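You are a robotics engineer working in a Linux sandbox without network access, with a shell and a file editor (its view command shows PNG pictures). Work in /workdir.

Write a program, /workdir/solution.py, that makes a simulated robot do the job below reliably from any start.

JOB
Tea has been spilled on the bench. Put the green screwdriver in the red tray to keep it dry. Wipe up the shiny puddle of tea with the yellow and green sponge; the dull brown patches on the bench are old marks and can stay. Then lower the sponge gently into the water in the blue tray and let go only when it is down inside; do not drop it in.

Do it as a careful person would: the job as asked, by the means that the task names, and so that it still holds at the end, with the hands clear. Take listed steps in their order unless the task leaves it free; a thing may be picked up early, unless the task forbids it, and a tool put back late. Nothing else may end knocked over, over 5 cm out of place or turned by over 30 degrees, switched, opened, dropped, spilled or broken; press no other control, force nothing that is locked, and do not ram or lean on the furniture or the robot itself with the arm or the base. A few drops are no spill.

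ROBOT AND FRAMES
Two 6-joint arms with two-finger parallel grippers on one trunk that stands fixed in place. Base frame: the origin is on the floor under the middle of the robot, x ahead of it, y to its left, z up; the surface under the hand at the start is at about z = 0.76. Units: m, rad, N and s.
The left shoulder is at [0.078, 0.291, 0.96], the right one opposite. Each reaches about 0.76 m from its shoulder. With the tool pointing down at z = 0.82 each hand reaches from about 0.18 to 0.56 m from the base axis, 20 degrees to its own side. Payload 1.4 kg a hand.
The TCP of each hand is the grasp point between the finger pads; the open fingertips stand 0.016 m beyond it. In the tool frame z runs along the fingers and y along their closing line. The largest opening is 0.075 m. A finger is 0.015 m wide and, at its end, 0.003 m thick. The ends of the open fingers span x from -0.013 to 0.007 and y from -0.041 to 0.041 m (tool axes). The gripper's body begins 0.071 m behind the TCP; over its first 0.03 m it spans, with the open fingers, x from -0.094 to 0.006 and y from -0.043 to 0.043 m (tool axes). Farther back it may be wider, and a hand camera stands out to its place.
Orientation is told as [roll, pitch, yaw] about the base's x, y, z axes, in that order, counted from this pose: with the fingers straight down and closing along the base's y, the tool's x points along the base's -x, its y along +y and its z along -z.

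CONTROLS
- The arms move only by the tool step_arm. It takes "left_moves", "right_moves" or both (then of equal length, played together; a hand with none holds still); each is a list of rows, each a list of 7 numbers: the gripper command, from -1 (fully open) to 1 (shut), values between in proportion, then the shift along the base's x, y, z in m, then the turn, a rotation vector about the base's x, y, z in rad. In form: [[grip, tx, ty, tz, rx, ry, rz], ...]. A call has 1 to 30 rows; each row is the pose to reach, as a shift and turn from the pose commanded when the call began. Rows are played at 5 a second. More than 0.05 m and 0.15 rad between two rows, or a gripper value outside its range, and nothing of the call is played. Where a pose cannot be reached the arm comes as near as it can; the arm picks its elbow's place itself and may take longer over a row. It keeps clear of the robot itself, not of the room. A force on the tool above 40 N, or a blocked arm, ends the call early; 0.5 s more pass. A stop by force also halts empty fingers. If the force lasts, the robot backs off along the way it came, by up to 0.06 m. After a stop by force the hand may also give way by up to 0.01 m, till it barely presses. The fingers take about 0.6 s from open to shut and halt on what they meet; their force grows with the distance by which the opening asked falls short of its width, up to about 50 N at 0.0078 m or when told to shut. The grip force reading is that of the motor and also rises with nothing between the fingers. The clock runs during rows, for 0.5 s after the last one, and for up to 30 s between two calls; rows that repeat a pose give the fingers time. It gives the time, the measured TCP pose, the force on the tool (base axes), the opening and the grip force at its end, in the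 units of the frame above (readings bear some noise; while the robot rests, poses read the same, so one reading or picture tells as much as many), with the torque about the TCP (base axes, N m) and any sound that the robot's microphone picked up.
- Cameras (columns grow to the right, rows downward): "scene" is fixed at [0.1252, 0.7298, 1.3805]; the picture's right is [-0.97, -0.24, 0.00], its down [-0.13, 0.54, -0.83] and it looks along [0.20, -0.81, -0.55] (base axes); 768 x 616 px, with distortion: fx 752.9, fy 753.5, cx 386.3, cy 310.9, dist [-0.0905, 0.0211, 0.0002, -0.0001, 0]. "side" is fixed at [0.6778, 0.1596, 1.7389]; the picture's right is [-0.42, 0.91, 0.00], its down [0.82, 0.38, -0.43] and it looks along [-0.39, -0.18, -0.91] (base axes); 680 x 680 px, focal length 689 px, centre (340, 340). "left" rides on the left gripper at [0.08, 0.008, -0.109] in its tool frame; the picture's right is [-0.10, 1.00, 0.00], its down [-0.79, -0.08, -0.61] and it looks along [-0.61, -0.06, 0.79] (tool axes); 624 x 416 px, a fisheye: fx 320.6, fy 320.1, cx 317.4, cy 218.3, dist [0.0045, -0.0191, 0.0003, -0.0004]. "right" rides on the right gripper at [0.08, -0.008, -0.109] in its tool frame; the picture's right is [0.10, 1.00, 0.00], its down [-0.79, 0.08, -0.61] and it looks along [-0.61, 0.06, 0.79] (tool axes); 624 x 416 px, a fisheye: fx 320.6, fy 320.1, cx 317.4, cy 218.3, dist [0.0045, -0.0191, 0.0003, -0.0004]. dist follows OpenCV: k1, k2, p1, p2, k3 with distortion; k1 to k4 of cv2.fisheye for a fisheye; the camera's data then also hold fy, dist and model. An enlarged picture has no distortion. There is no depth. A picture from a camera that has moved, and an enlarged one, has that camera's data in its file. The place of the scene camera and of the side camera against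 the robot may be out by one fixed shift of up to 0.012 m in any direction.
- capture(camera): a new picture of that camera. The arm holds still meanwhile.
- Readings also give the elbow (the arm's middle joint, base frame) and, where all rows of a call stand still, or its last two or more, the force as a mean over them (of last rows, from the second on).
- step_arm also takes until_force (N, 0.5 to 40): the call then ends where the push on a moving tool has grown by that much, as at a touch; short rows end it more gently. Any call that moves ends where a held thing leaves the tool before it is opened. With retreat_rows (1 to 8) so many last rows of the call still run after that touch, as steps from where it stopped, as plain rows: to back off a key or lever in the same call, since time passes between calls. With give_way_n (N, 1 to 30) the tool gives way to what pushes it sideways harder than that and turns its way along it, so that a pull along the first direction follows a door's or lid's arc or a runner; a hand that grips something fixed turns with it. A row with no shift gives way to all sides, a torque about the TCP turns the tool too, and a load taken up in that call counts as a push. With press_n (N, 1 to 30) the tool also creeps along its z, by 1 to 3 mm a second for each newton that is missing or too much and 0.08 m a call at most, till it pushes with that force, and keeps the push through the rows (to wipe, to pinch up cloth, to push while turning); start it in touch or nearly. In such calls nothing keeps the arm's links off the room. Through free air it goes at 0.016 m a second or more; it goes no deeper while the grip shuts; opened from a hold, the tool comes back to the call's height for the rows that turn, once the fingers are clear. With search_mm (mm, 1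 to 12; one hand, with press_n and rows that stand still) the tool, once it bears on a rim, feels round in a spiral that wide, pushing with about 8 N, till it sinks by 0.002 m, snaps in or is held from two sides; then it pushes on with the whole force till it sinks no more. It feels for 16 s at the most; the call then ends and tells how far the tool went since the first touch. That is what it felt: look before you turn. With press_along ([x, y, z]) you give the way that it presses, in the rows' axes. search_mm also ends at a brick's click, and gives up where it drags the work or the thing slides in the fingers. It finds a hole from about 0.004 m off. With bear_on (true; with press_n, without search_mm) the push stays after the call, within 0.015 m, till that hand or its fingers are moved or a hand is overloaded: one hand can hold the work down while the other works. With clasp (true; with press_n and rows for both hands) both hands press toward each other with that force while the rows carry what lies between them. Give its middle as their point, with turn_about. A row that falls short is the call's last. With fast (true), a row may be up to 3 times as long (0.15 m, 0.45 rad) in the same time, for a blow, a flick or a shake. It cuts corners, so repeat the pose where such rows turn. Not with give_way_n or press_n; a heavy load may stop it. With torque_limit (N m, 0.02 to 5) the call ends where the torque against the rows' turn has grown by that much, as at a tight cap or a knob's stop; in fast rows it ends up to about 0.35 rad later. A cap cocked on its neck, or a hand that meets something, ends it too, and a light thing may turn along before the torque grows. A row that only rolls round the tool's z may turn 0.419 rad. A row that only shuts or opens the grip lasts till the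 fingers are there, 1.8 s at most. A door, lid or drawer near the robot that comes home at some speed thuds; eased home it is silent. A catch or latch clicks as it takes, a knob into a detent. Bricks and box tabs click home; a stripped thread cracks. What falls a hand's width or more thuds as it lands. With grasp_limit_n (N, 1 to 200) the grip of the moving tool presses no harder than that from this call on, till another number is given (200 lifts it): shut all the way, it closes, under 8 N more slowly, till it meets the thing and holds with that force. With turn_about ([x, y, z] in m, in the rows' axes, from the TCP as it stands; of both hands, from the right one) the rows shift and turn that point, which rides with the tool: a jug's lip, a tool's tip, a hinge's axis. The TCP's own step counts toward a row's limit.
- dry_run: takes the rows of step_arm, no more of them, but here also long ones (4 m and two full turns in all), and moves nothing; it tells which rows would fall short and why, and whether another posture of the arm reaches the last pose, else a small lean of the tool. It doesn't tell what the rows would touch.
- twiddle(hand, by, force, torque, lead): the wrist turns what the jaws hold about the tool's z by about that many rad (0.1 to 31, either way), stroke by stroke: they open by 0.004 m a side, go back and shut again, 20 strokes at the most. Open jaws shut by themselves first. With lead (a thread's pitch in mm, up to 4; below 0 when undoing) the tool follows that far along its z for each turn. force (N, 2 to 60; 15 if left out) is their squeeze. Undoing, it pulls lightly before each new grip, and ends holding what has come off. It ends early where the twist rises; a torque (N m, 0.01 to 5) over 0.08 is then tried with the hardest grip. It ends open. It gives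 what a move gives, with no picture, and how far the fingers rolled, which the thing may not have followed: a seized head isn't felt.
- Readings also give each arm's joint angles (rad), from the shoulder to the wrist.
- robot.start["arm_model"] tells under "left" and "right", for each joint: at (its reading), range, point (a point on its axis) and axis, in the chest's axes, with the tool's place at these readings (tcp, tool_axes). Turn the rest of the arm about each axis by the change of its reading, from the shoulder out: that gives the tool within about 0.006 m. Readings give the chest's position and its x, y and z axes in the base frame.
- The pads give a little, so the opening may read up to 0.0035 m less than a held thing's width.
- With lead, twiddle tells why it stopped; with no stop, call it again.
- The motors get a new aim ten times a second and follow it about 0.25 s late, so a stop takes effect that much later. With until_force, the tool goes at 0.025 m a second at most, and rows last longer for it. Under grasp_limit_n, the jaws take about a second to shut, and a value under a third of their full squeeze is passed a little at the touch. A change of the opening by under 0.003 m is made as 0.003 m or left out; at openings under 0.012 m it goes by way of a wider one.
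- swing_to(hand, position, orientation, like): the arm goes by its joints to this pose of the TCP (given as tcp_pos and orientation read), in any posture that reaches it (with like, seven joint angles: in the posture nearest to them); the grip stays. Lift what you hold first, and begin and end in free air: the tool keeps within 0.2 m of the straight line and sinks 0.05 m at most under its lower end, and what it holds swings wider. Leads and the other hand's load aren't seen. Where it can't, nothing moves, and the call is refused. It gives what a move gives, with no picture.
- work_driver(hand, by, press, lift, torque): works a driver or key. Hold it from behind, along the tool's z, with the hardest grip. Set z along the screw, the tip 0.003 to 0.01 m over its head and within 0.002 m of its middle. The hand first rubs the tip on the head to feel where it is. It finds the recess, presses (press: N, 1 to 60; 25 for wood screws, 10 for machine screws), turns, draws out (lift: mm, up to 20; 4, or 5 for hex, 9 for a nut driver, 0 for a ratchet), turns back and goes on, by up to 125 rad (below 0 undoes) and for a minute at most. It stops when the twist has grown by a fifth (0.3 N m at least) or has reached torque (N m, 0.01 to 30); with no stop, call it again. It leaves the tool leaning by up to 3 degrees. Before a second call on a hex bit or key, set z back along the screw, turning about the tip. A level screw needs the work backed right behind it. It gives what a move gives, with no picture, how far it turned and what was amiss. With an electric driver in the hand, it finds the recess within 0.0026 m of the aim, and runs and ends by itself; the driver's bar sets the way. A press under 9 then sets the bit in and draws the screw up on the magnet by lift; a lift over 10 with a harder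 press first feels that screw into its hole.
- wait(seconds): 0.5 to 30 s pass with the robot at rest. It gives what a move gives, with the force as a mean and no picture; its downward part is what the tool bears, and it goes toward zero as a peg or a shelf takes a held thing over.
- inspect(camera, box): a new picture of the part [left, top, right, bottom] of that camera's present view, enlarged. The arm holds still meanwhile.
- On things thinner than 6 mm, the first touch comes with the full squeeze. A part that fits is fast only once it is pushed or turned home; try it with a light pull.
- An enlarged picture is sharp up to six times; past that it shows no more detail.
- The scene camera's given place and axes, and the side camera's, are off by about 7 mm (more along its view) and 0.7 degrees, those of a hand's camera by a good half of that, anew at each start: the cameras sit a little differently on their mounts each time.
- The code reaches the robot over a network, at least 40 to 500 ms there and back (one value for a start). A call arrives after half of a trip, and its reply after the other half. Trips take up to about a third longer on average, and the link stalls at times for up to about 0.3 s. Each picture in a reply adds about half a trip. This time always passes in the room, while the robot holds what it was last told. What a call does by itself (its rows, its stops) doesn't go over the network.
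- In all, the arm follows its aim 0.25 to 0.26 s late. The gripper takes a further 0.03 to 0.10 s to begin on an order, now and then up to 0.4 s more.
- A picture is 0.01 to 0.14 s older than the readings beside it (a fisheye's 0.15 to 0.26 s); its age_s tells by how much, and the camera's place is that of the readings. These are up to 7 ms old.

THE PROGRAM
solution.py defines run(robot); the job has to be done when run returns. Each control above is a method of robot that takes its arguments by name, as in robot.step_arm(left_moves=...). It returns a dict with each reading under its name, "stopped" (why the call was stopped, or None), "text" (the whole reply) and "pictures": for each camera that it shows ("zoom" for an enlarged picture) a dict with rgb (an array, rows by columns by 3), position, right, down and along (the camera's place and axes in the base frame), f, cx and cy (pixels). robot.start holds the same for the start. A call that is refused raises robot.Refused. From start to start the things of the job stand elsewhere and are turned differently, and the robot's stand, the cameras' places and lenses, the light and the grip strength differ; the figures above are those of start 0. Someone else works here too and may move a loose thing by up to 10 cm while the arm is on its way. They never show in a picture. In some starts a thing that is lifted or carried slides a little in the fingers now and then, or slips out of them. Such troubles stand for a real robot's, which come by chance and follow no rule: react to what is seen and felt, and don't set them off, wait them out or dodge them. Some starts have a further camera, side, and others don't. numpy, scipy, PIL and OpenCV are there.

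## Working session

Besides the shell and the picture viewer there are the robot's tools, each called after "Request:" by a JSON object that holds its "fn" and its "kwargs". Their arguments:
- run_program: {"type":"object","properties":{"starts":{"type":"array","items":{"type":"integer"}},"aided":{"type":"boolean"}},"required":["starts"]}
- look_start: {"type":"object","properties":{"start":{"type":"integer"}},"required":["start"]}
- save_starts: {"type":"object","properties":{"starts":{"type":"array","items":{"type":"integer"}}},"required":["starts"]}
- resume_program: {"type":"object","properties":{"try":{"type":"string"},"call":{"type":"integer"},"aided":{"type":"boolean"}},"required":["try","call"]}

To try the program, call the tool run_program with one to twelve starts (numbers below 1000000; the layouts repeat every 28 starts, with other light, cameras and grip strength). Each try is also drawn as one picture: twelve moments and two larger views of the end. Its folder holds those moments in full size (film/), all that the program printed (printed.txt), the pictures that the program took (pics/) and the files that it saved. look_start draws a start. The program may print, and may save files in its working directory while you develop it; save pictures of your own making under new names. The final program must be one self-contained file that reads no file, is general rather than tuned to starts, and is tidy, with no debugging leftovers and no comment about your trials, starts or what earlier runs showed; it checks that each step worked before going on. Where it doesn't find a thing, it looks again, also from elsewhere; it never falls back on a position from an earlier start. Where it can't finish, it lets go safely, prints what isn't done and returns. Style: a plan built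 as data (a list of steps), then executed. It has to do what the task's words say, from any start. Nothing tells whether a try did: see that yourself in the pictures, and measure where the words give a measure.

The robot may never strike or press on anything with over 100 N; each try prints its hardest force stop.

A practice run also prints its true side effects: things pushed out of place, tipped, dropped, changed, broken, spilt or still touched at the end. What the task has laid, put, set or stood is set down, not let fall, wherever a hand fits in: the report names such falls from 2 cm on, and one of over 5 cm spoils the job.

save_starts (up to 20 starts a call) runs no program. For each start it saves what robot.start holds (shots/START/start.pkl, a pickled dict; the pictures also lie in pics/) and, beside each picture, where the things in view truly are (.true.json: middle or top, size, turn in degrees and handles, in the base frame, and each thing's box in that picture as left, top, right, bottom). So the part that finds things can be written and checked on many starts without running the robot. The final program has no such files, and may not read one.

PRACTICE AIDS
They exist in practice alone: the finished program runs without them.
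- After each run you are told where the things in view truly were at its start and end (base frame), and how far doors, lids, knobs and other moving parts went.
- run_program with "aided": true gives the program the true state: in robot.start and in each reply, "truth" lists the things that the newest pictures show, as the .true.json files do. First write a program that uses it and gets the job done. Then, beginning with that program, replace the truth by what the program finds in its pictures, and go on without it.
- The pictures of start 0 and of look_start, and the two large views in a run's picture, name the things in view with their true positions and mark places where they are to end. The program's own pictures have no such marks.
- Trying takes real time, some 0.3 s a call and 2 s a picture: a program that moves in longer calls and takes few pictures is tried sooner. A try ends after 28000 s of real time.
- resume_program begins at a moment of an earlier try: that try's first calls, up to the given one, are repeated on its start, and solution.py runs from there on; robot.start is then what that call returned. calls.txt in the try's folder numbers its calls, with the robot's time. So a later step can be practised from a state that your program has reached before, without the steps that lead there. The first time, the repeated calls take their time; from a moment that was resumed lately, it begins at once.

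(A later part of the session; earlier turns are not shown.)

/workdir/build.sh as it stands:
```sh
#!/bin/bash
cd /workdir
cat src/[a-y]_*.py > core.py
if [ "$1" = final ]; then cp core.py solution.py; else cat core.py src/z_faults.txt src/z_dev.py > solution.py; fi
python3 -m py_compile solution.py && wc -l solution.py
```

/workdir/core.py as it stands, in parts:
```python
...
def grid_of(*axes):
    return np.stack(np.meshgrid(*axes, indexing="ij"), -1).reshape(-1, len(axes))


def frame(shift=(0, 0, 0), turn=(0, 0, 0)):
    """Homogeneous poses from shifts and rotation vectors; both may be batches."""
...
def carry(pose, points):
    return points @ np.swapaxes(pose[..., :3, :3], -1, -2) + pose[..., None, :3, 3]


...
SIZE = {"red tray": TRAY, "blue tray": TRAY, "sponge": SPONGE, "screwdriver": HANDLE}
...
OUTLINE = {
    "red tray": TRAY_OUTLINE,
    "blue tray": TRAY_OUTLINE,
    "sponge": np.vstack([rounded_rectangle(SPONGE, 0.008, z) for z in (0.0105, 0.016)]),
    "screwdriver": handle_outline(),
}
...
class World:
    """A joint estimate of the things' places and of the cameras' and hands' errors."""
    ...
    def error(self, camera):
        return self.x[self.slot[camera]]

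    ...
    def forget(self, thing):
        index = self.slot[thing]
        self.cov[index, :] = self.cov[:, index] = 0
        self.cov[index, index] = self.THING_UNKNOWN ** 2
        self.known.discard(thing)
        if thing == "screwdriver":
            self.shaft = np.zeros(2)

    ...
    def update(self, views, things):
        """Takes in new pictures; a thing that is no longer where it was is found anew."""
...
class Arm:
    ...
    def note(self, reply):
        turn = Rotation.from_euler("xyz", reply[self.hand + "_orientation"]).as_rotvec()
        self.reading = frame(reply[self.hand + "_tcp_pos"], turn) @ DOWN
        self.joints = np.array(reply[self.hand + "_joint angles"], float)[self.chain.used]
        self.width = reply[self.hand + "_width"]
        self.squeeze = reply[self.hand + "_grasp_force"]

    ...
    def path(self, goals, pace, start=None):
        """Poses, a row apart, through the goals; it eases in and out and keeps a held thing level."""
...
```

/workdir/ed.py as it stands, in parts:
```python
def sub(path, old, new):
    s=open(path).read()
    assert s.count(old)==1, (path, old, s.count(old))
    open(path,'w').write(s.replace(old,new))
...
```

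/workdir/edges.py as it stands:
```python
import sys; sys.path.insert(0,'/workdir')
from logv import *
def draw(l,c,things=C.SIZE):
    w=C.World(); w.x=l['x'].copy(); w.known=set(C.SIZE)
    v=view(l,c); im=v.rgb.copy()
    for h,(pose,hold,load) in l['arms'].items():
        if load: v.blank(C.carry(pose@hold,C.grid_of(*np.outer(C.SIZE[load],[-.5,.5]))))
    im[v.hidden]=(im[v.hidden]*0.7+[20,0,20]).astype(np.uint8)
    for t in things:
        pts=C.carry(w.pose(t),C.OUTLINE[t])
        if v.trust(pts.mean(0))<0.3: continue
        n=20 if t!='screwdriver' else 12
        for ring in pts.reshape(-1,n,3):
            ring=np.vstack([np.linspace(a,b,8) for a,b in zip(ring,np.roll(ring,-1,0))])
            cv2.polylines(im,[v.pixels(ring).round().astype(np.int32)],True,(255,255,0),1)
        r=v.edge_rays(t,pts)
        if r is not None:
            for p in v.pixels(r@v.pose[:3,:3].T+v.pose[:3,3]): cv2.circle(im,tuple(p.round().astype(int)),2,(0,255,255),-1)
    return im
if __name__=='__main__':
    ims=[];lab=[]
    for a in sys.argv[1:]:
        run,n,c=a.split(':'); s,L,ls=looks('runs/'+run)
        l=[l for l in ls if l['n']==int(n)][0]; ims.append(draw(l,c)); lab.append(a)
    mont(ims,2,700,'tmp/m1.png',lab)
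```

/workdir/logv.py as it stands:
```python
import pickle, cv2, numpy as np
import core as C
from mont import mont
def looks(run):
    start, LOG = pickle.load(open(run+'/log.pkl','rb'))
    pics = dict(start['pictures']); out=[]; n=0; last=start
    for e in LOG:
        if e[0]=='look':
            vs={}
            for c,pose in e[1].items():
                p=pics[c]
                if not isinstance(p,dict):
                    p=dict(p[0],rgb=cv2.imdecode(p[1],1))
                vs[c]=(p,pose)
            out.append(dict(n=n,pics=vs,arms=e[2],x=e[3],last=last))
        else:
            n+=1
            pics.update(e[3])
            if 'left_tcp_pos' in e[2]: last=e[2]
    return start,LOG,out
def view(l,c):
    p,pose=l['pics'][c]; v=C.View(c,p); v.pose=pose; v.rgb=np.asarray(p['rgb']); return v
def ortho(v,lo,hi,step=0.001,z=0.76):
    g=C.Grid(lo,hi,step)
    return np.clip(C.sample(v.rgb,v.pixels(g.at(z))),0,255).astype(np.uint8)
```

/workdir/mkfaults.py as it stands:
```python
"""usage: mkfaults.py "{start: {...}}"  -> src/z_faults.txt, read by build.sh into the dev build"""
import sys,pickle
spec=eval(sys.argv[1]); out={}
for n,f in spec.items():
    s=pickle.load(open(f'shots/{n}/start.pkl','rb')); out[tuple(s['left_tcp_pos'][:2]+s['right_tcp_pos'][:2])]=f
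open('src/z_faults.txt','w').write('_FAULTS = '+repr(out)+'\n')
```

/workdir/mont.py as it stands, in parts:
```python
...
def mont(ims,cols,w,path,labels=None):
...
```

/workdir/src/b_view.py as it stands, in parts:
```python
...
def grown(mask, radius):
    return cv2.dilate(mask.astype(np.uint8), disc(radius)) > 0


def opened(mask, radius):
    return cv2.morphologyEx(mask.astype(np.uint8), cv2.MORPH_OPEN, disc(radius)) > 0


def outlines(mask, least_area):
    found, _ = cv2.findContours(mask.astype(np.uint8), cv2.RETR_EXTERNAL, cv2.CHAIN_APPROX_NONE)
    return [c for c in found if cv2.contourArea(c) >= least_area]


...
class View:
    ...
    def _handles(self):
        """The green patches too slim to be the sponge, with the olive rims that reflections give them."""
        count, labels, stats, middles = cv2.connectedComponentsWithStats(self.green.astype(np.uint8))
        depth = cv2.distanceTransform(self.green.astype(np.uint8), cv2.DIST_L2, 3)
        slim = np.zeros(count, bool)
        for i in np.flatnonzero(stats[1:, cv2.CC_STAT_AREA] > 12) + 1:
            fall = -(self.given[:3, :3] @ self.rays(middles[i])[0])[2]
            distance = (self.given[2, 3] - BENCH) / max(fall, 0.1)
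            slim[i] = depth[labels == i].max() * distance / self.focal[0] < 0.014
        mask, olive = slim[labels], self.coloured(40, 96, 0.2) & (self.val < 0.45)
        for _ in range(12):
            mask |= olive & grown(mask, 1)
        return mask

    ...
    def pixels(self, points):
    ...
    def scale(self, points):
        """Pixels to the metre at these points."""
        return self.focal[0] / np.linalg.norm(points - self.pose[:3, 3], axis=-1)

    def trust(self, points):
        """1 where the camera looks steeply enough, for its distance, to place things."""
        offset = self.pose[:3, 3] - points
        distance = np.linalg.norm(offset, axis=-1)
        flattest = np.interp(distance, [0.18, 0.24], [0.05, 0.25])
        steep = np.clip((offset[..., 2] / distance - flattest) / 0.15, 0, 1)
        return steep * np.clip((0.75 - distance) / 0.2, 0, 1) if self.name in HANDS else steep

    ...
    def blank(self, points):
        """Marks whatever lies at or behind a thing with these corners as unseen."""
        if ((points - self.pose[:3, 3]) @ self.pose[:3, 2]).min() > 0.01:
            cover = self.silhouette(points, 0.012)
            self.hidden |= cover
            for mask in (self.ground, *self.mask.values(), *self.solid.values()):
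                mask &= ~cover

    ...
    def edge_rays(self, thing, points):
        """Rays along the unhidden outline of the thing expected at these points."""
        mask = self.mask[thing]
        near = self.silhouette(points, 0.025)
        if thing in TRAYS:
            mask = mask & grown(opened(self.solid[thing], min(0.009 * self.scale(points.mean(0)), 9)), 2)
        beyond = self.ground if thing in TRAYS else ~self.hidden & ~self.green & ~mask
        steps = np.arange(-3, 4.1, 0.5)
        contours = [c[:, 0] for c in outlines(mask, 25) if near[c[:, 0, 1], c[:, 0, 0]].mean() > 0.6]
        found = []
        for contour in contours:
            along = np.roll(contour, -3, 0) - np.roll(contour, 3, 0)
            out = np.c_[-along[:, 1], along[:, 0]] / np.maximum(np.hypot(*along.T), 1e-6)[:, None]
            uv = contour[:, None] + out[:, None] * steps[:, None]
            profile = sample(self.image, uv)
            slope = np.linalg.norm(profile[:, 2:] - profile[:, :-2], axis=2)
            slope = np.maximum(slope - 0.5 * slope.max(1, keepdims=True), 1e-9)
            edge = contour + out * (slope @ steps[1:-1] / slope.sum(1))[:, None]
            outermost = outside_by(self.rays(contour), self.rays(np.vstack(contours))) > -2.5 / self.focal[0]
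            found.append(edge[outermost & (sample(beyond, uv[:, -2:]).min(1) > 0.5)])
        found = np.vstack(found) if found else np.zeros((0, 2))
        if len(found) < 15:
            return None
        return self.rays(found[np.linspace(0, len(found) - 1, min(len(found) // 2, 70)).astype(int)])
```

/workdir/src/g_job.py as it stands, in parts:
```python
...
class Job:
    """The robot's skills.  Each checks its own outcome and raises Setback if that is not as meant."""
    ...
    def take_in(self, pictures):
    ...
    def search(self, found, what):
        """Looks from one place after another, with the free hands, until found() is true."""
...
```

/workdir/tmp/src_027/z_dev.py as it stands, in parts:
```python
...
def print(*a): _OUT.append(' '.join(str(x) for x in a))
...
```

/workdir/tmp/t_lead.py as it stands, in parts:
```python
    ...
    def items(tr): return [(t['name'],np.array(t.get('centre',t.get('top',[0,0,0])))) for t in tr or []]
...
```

View /workdir/tmp/m1.png

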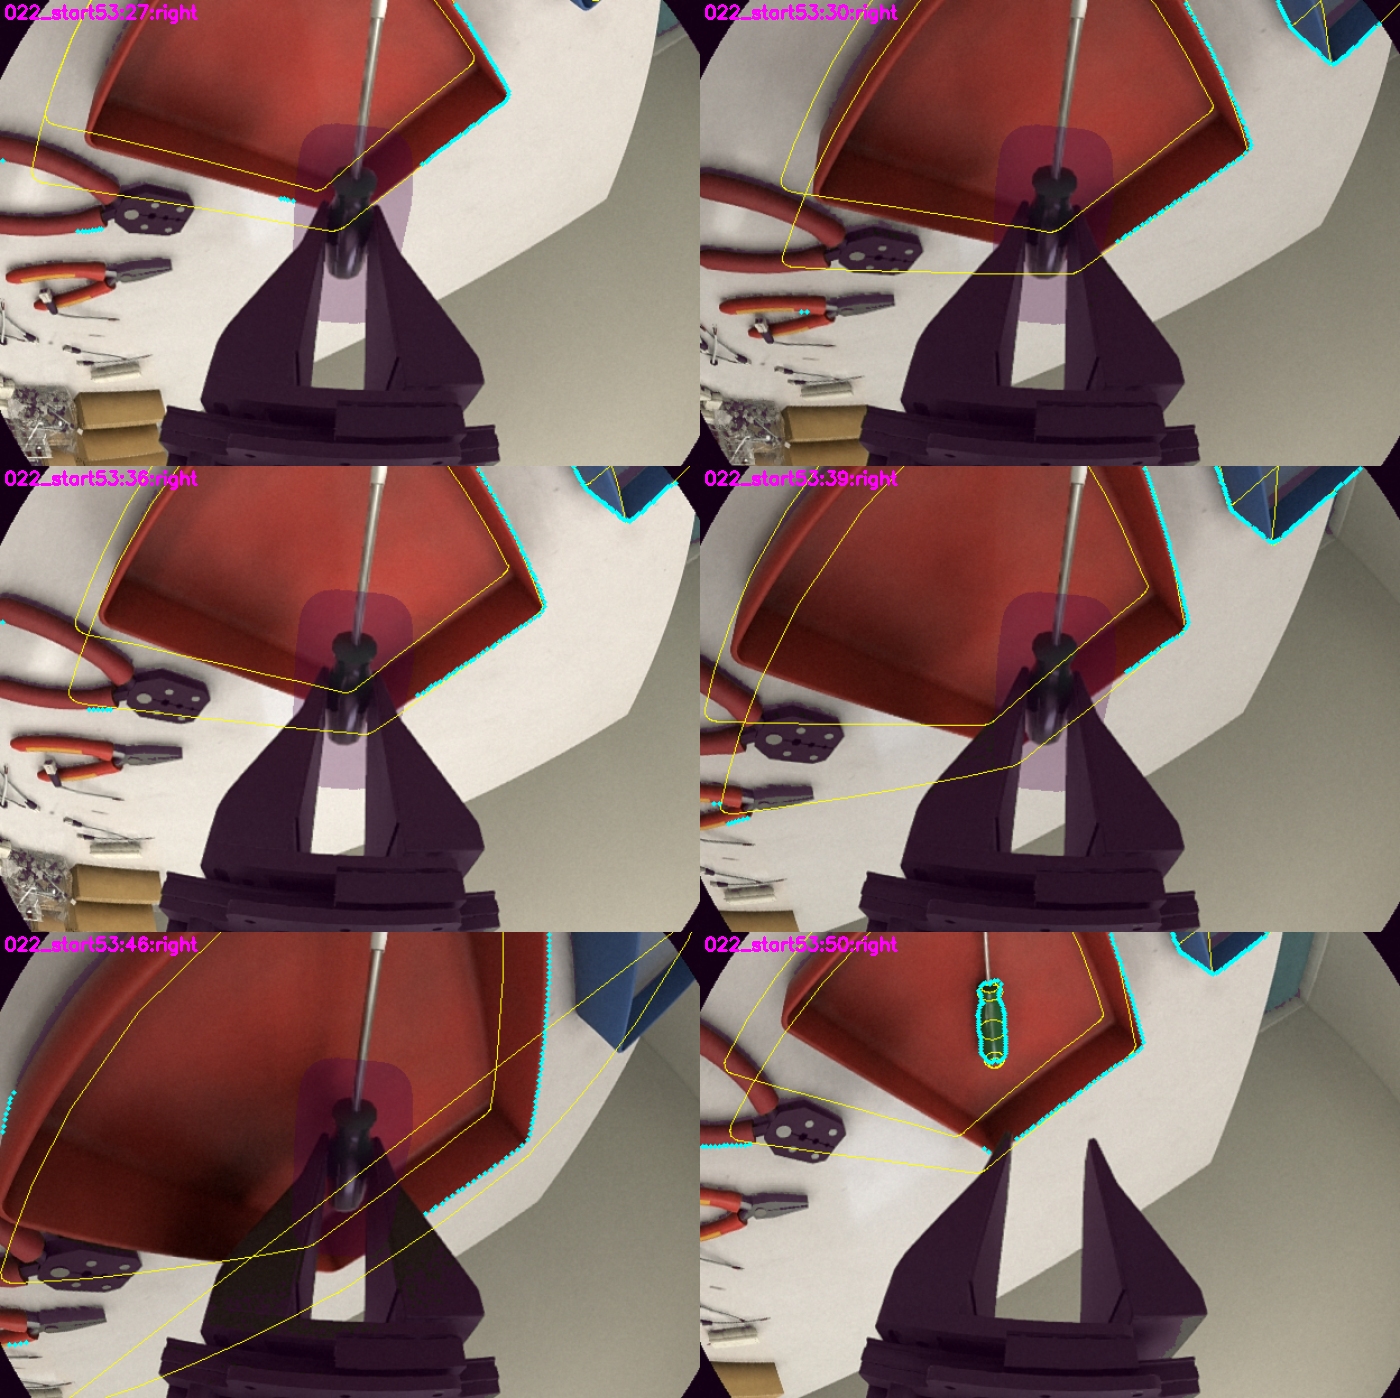

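```bash
cd /workdir && PYTHONPATH=. python3 - <<'EOF'
from ed import *
sub('src/b_view.py','''def outlines(mask, least_area):''','''def depth_in(mask):
    return cv2.distanceTransform(mask.astype(np.uint8), cv2.DIST_L2, 5)


def outlines(mask, least_area):''')
sub('src/b_view.py','''            mask = mask & grown(opened(self.solid[thing], min(0.009 * self.scale(points.mean(0)), 9)), 2)
''','''            thinnest = 0.011 * self.scale(points.mean(0))
            mask = mask & (depth_in(depth_in(self.solid[thing]) < thinnest) < thinnest + 2.5)
''')
EOF
./build.sh; git -C /workdir status >/dev/null 2>&1; cat tmp/src_027/[a-y]_*.py > tmp/core_old.py; cat > tmp/t_reg2.py <<'EOF'
import sys,glob,pickle,re,importlib; sys.path.insert(0,'/workdir'); sys.path.insert(0,'/workdir/tmp')
import numpy as np, cv2
C=importlib.import_module(sys.argv[1])
class Fake:
    Refused=KeyError
def go(run):
    start, LOG = pickle.load(open(run+'/log.pkl','rb'))
    lines=[l for l in open(run+'/dev.txt') if 'look #' in l]
    looks=[e for e in LOG if e[0]=='look']
    noside=('side' not in looks[0][1])
    keep=lambda d:{c:p for c,p in d.items() if not (noside and c=='side')}
    r=Fake(); r.start=dict(start,pictures=keep(start['pictures'])); job=C.Job(r); pics={}; n=0; out=[]
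    for e in LOG:
        if e[0]=='look':
            n+=1
            if n>1:
                for h,(pose,hold,load) in e[2].items():
                    a=job.arms[h]
                    if load and not a.load: job.world.forget(load)
                    a.hold,a.load=hold,load
                job.take_in(keep({c:dict(pics[c][0],rgb=cv2.imdecode(pics[c][1],1)) for c in e[1]}))
                m=re.search(r'held est \[([^\]]*)\].* true \[([^\]]*)\]',lines[n-1]); held=None
                for a in job.arms.values():
                    if a.load and m: held=(a.load,(a.pose@a.hold@C.frame((0.0315*(a.load=='screwdriver'),0,0)))[:3,3]-np.array(m.group(2).split(','),float))
                out.append((job.world.x.copy(),set(job.world.known),{t:list(v) for t,v in job.world.seen_by.items()},held))
        else:
            pics.update(e[3])
            if 'left_tcp_pos' in e[2]:
                for a in job.arms.values(): a.note(e[2])
            for h in C.HANDS:
                if e[0]=='step_arm' and h+'_moves' in e[1]: job.arms[h].grip=e[1][h+'_moves'][-1][0]
    return out
R={}
for run in sorted(sum((glob.glob('runs/'+a) for a in sys.argv[3:]),[])):
    try: R[run]=go(run)
    except FileNotFoundError: continue
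    pickle.dump(R,open(sys.argv[2],'wb'))
EOF
export OMP_NUM_THREADS=1 OPENBLAS_NUM_THREADS=1; (python3 tmp/t_reg2.py core_old tmp/r_old.pkl '02[0127]_*' > tmp/g1.txt 2>&1 & python3 tmp/t_reg2.py core tmp/r_new.pkl '02[0127]_*' > tmp/g2.txt 2>&1; wait); cat tmp/g1.txt tmp/g2.txt
```

```text
1482 solution.py
Still running in the background as job /tmp/bash_jobs.1000/3be95177125f (pid 11544).
```

```bash
cd /workdir && cat tmp/g1.txt tmp/g2.txt; cat > tmp/t_cmp.py <<'EOF'
import pickle,numpy as np,sys
A=pickle.load(open(sys.argv[1],'rb')); B=pickle.load(open(sys.argv[2],'rb'))
EA,EB=[],[]
for r in A:
    if r not in B or r.endswith('027_start65'): continue
    msg=[]
    for i,(a,b) in enumerate(zip(A[r],B[r])):
        d=b[0]-a[0]; hs=d[12:24].reshape(2,6)
        if a[3] and b[3]: EA.append(a[3][1]); EB.append(b[3][1])
        T=('red tray','blue tray','sponge','screwdriver')
        th=max([np.abs(d[24+3*k:26+3*k]).max() for k,t in enumerate(T) if t in a[1] and t in b[1]] or [0])
        if a[1]!=b[1] or np.abs(hs[:,3:]).max()>0.004 or np.abs(hs[:,:3]).max()>0.025 or th>0.003:
            f=lambda h: '' if not h else f"{np.hypot(*h[1][:2])*1000:.0f}/{h[1][2]*1000:.0f}"
            msg.append(f"[{i} {a[1]^b[1] or ''}h{np.abs(hs[:,3:]).max()*1000:.0f},{np.degrees(np.abs(hs[:,:3]).max()):.1f} t{th*1000:.0f} {f(a[3])}>{f(b[3])}]")
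    if msg: print(r[5:],' '.join(msg))
for E in (EA,EB):
    E=np.array(E)*1000; print(len(E),np.percentile(np.hypot(E[:,0],E[:,1]),[50,90,99,100]).round(1),np.percentile(E[:,2],[0,1,10,50,90,99,100]).round(1))
for X in (A,B): print({t:sum(len(l[2][t]) for r in X for l in X[r]) for t in T})
EOF
python3 tmp/t_cmp.py tmp/r_old.pkl tmp/r_new.pkl
```

```text
020_start19 [26 h6,0.4 t0 5/-3>4/-10] [27 h7,0.5 t0 5/-3>4/-10] [28 h4,0.7 t0 5/-4>5/-6]
020_start2 [18 h4,0.6 t0 >]
020_start3 [13 h8,1.2 t0 6/-0>11/8]
021_start59 [4 h17,5.1 t1 16/-10>14/9] [5 h15,4.2 t1 16/-7>14/9] [6 h15,4.2 t2 15/-7>13/9]
022_start40 [19 h5,1.1 t1 5/-3>4/2]
022_start53 [5 h18,2.5 t1 18/-13>1/5] [6 h20,6.0 t1 10/-16>1/5] [7 h22,7.1 t2 5/-18>1/5] [8 h23,8.2 t1 5/-20>1/5] [9 h28,10.6 t2 13/-26>1/6] [10 h28,10.1 t2 11/-27>2/5] [11 h27,9.9 t2 12/-26>1/5] [12 h37,11.9 t15 >] [13 h6,0.6 t5 >] [14 h4,0.3 t3 >] [15 h4,0.3 t2 >] [16 h4,0.3 t2 >] [17 h4,0.3 t2 >] [18 h4,0.3 t2 5/0>5/0] [19 h4,0.3 t2 4/1>4/1] [22 h17,1.6 t2 4/-2>10/15] [23 h15,1.7 t2 6/-5>16/10] [24 h5,2.3 t2 >]
022_start54 [16 h24,6.6 t2 5/7>20/21] [17 h17,5.6 t3 5/6>14/13] [18 h3,3.2 t1 2/2>3/5]
022_start61 [1 h4,0.6 t1 >] [2 h5,0.7 t1 >]
022_start71 [21 h16,1.7 t1 8/-0>15/16]
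027_start33 [1 h4,0.5 t0 >] [2 h5,0.8 t0 >] [3 h6,1.1 t0 >] [4 h6,1.2 t1 >] [5 h6,1.1 t0 3/1>4/-2]
359 [ 6.1 11.3 15.5 18.4] [-26.6 -19.   -2.1   1.8   6.8   9.7  13.4]
359 [ 6.2 11.8 15.3 20.1] [-9.8 -5.5 -1.2  2.3  7.7 13.2 21.4]
{'red tray': 2016, 'blue tray': 1793, 'sponge': 1201, 'screwdriver': 1554}
{'red tray': 2022, 'blue tray': 1807, 'sponge': 1218, 'screwdriver': 1556}
```

```bash
cd /workdir && cat > tmp/t_ov.py <<'EOF'
import sys,pickle; sys.path.insert(0,'/workdir')
from edges import *
R=pickle.load(open(sys.argv[1],'rb'))
ims=[];lab=[]
for a in sys.argv[2:]:
    run,i=a.split(':'); s,L,ls=looks('runs/'+run); l=dict(ls[int(i)+1]); l['x']=R['runs/'+run][int(i)][0]
    c=[h for h in ('left','right') if l['arms'][h][2]][0]
    w=C.World(); w.x=l['x'].copy(); w.known=set(C.SIZE)
    v=view(l,c); im=v.rgb.copy()
    old=ls[int(i)+1]['x'][w.slot[c]]; pose=l['arms'][c][0]; eo=C.frame(turn=old[:3]); 
    rd=np.linalg.inv(eo)@pose; rd[:3,3]=pose[:3,3]-old[3:]
    cam=np.linalg.inv(pose)@v.pose; e=w.error(c); p=C.frame(turn=e[:3])@rd; p[:3,3]=rd[:3,3]+e[3:]; v.pose=p@cam
    v.blank(C.carry(p@l['arms'][c][1],C.grid_of(*np.outer(C.SIZE[l['arms'][c][2]],[-.5,.5]))))
    im[v.hidden]=(im[v.hidden]*0.7+[20,0,20]).astype(np.uint8); tr=''
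    for t in C.TRAYS:
        pts=C.carry(w.pose(t),C.OUTLINE[t]); o=v.pose[:3,3]-pts.mean(0); tr+=f' {t[0]} d{np.linalg.norm(o):.2f} s{o[2]/np.linalg.norm(o):.2f}'
        if v.trust(pts.mean(0))<0.3: continue
        for ring in pts.reshape(-1,20,3):
            ring=np.vstack([np.linspace(a,b,8) for a,b in zip(ring,np.roll(ring,-1,0))])
            cv2.polylines(im,[v.pixels(ring).round().astype(np.int32)],True,(255,255,0),1)
        r=v.edge_rays(t,pts)
        if r is not None:
            for q in v.pixels(r@v.pose[:3,:3].T+v.pose[:3,3]): cv2.circle(im,tuple(q.round().astype(int)),2,(0,255,255),-1)
    ims.append(im); lab.append(a[4:]+tr)
mont(ims,2,700,'tmp/m1.png',lab)
EOF
python3 tmp/t_ov.py tmp/r_new.pkl 022_start53:22 022_start54:16 022_start54:17 022_start71:21 020_start3:13 020_start19:26
```

```text
(no output)
```

View /workdir/tmp/m1.png

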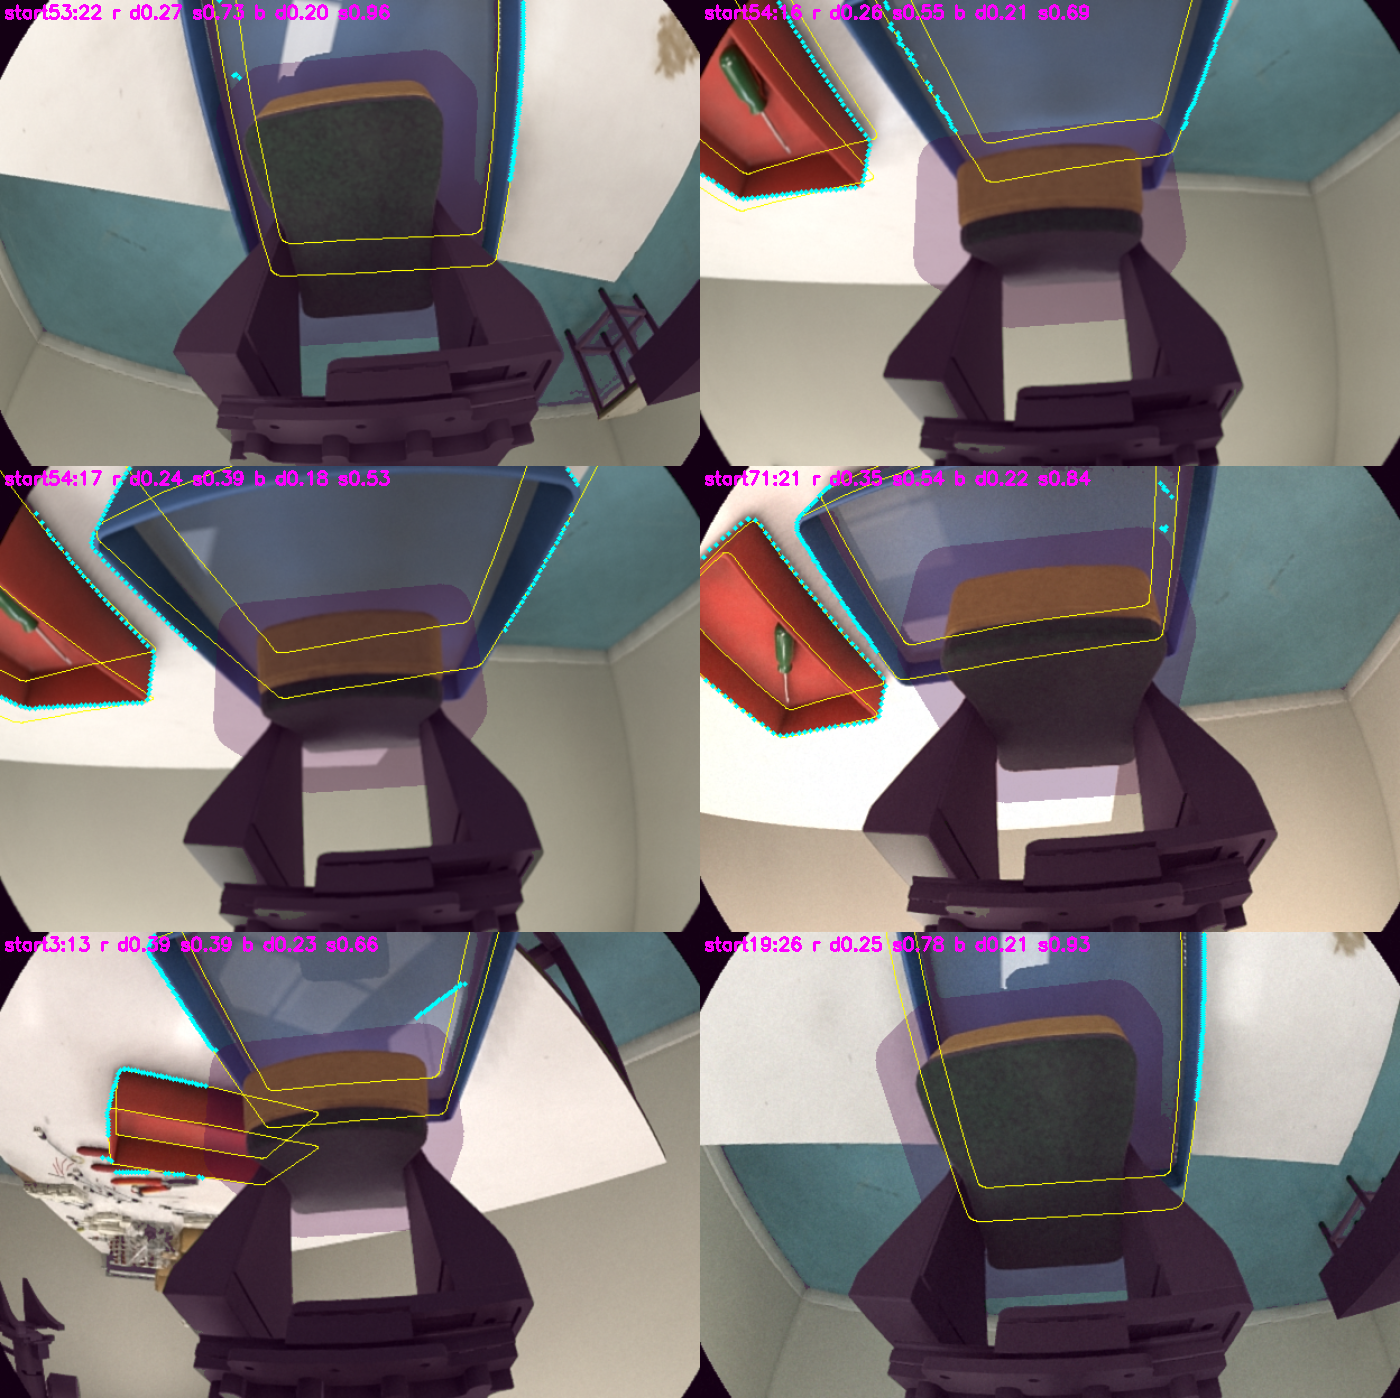

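```bash
cd /workdir && PYTHONPATH=. python3 - <<'EOF'
from ed import *
sub('src/b_view.py','''            thinnest = 0.011 * self.scale(points.mean(0))
            mask = mask & (depth_in(depth_in(self.solid[thing]) < thinnest) < thinnest + 2.5)
''','''            scale = self.scale(points.mean(0))
            radius = 0.011 * scale if thing == "red tray" else min(0.009 * scale, 9)
            mask = mask & thick_parts(self.solid[thing], radius)
''')
sub('src/b_view.py','''def outlines(mask, least_area):''','''def thick_parts(mask, radius):
    """What discs of this radius cover from within the mask, with a narrow rim around it."""
    return depth_in(depth_in(mask) < radius) < radius + 2.5


def outlines(mask, least_area):''')
sub('src/b_view.py','''        depth = cv2.distanceTransform(self.green.astype(np.uint8), cv2.DIST_L2, 3)
''','''        depth = depth_in(self.green)
''')
EOF
./build.sh; grep -n distanceTransform src/*.py
export OMP_NUM_THREADS=1 OPENBLAS_NUM_THREADS=1; (python3 tmp/t_reg2.py core tmp/r_a.pkl '02[01]_*' > tmp/g1.txt 2>&1 & python3 tmp/t_reg2.py core tmp/r_b.pkl '02[27]_*' > tmp/g2.txt 2>&1; wait); cat tmp/g1.txt tmp/g2.txt; python3 -c "
import pickle; a=pickle.load(open('tmp/r_a.pkl','rb')); a.update(pickle.load(open('tmp/r_b.pkl','rb'))); pickle.dump(a,open('tmp/r_new.pkl','wb'))"; python3 tmp/t_cmp.py tmp/r_old.pkl tmp/r_new.pkl
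```

```text
1488 solution.py
src/b_view.py:24:    return cv2.distanceTransform(mask.astype(np.uint8), cv2.DIST_L2, 5)
src/f_tea.py:65:    spacing = cv2.distanceTransform((~clutter).astype(np.uint8), cv2.DIST_L2, 5) * Surface.GRID.step
020_start2 [18 h4,0.6 t0 >]
021_start59 [4 h17,5.1 t1 16/-10>14/9] [5 h15,4.2 t1 16/-7>14/9] [6 h15,4.2 t2 15/-7>13/9]
022_start53 [5 h18,2.5 t1 18/-13>1/5] [6 h20,6.0 t1 10/-16>1/5] [7 h22,7.1 t1 5/-18>1/5] [8 h23,8.2 t2 5/-20>1/5] [9 h28,10.6 t2 13/-26>1/6] [10 h28,10.1 t2 11/-27>2/5] [11 h27,9.9 t2 12/-26>1/5] [12 h37,11.9 t15 >] [13 h6,0.6 t5 >] [14 h4,0.3 t3 >] [15 h4,0.3 t2 >] [16 h4,0.3 t2 >] [17 h4,0.3 t2 >] [18 h4,0.3 t2 5/0>5/0] [19 h4,0.3 t2 4/1>4/1]
022_start61 [1 h4,0.6 t1 >] [2 h5,0.7 t1 >]
027_start33 [1 h4,0.4 t0 >] [2 h5,0.8 t0 >] [3 h6,1.1 t0 >] [4 h6,1.2 t1 >] [5 h6,1.1 t0 3/1>4/-2]
359 [ 6.1 11.3 15.5 18.4] [-26.6 -19.   -2.1   1.8   6.8   9.7  13.4]
359 [ 6.1 11.4 14.9 16.1] [-5.6 -5.2 -1.5  2.1  7.2  9.7 13.1]
{'red tray': 2016, 'blue tray': 1793, 'sponge': 1201, 'screwdriver': 1554}
{'red tray': 2024, 'blue tray': 1809, 'sponge': 1220, 'screwdriver': 1556}
```

```bash
cd /workdir && PYTHONPATH=. python3 - <<'EOF'
from ed import *
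sub('src/f_tea.py','cv2.distanceTransform((~clutter).astype(np.uint8), cv2.DIST_L2, 5)','depth_in(~clutter)')
EOF
./build.sh; grep "look #" runs/027_start33/dev.txt | sed -n 1,7p | cut -c1-200; python3 - <<'EOF'
import pickle,numpy as np
np.set_printoptions(precision=1,suppress=True,linewidth=200)
A=pickle.load(open('/workdir/tmp/r_old.pkl','rb')); B=pickle.load(open('/workdir/tmp/r_new.pkl','rb'))
for r in ('runs/027_start33','runs/022_start61'):
  for i in range(0,7):
    print(i,[ (np.degrees(X[r][i][0][18:21]),X[r][i][0][21:24]*1000,X[r][i][2]['red tray']) for X in (A,B)])
EOF
python3 edges.py 027_start33:13:right 027_start33:16:right
```

```text
1488 solution.py
  look #0 red:srlS e2,1,0 | blu:srlS e1,3,0 | spo:srlS e-1,1,-0 | scr:srlS e1,0,1 | lE [ 1.4 -2.9  1.5] [-3.  1.  4.] | rE [-0.  -0.5  0.9] [-1. -2.  3.]
  look #6 red:sSlr e1,1,0 | blu:sSl e1,3,0 | spo:sSlr e-1,1,-0 | scr:sSlr e0,1,1 | lE [ 1.7 -2.8  1.3] [-4.  3.  4.] | rE [-0.3 -0.2  1. ] [-0. -4.  3.]
  look #14 red:sSl e1,1,0 | blu:sS e0,3,0 | spo:s e-1,1,-0 | scr:sSl e1,2,1 | lE [ 1.5 -3.2  2.7] [-4. -2.  1.]
  look #18 red:sS e1,1,0 | blu:sS e0,3,0 | spo:sS e-1,2,-0 | scr:sl e0,3,1 | lE [ 1.5 -3.2  2.6] [-3. -3. -1.]
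  look #22 red:sS e1,1,0 | blu:sS e-0,3,0 | spo:sS e-2,2,-0 | scr:sl e0,3,1 | lE [ 1.5 -3.4  3.1] [-5. -3. -2.]
  look #26 red:sS e1,2,0 | blu:sS e-0,4,0 | spo:s e-1,2,-0 | scr:sl e0,3,1 | lE [ 1.7 -3.5  3.3] [-5. -4. -3.]
  look #36 red:sS e1,2,0 | blu:sS e-0,4,0 | spo:sS e-2,2,0 | lE [ 1.6 -3.4  3.2] [-5. -4. -2.] | held est [ 0.257 -0.082  0.852] tilt [-0. -1.] true [0.257, -0.085, 0.851] [0.841, 0.86] 3
0 [(array([-0.3, -0.2,  1. ]), array([-0.1, -4.2,  3.3]), ['scene', 'side', 'left', 'right']), (array([-0.3, -0.2,  1. ]), array([-0.1, -4.2,  3.3]), ['scene', 'side', 'left', 'right'])]
1 [(array([-0.3, -0.2,  1. ]), array([-0.3, -4. ,  3.4]), ['scene', 'side', 'left']), (array([-0.3, -0.2,  1. ]), array([-0.1, -4. ,  3.4]), ['scene', 'side'])]
2 [(array([-0.3, -0.2,  1. ]), array([-0.7, -3.8,  3.4]), ['scene', 'side']), (array([-0.3, -0.2,  1. ]), array([-0.3, -3.8,  3.4]), ['scene', 'side'])]
3 [(array([-0.3, -0.2,  1. ]), array([-0.9, -3.9,  3.4]), ['scene', 'side']), (array([-0.3, -0.2,  1. ]), array([-0.5, -3.9,  3.4]), ['scene', 'side'])]
4 [(array([-0.3, -0.2,  1. ]), array([-0.7, -3.7,  3.4]), ['scene', 'side']), (array([-0.3, -0.2,  1. ]), array([-0.6, -4. ,  3.4]), ['scene', 'side'])]
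5 [(array([-0.3, -0.2,  1. ]), array([-0.9, -3.7,  3.4]), ['scene', 'side']), (array([-0.3, -0.2,  1. ]), array([-0.8, -4. ,  3.4]), ['scene', 'side'])]
6 [(array([-0.3, -0.2,  1. ]), array([-0.7, -3.8,  3.4]), ['scene', 'side', 'left']), (array([-0.3, -0.2,  1. ]), array([-0.7, -4.2,  3.4]), ['scene', 'side', 'left'])]
0 [(array([-0.2, -0.6,  1.5]), array([-1.4, -4.7,  3.5]), ['scene', 'left', 'right']), (array([-0.2, -0.6,  1.5]), array([-1.3, -4.6,  3.5]), ['scene', 'left', 'right'])]
1 [(array([-0.3, -0.6,  1.5]), array([-1.1, -5. ,  3.7]), ['scene', 'left']), (array([-0.3, -0.6,  1.5]), array([-0.4, -4.1,  3.6]), ['scene'])]
2 [(array([-0.3, -0.6,  1.5]), array([-0.5, -5.2,  3.7]), ['scene']), (array([-0.2, -0.6,  1.6]), array([ 0.4, -4.3,  3.6]), ['scene'])]
3 [(array([-0.2, -0.5,  1.4]), array([-0.7, -5.3,  3.4]), ['scene', 'left', 'right']), (array([-0.2, -0.6,  1.5]), array([ 0.1, -4.7,  3.2]), ['scene', 'left', 'right'])]
4 [(array([-0.2, -0.5,  1.4]), array([-0.2, -5.2,  3.3]), ['scene', 'left']), (array([-0.2, -0.6,  1.5]), array([ 0.6, -4.3,  3.2]), ['scene', 'left'])]
5 [(array([-0.2, -0.5,  1.4]), array([-0.1, -5. ,  3.4]), ['scene', 'left']), (array([-0.2, -0.5,  1.5]), array([ 0.6, -4.1,  3.2]), ['scene', 'left'])]
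6 [(array([-0.2, -0.5,  1.4]), array([-0. , -4.9,  3.4]), ['scene', 'left']), (array([-0.2, -0.5,  1.5]), array([ 0.7, -4. ,  3.2]), ['scene', 'left'])]Traceback (most recent call last):
  File "/workdir/edges.py", line 24, in <module>
    l=[l for l in ls if l['n']==int(n)][0]; ims.append(draw(l,c)); lab.append(a)
      ~~~~~~~~~~~~~~~~~~~~~~~~~~~~~~~~~^^^
IndexError: list index out of range
```

```bash
cd /workdir && python3 mkfaults.py "{65:{'catch':0.007,'noside':1},54:{'catch':-0.010,'noside':1},29:{'catch':0.010,'noside':1},30:{'catch':-0.008},53:{'catch':0.009,'noside':1},59:{'catch':-0.009}}" && ./build.sh
```

```text
1488 solution.py
```

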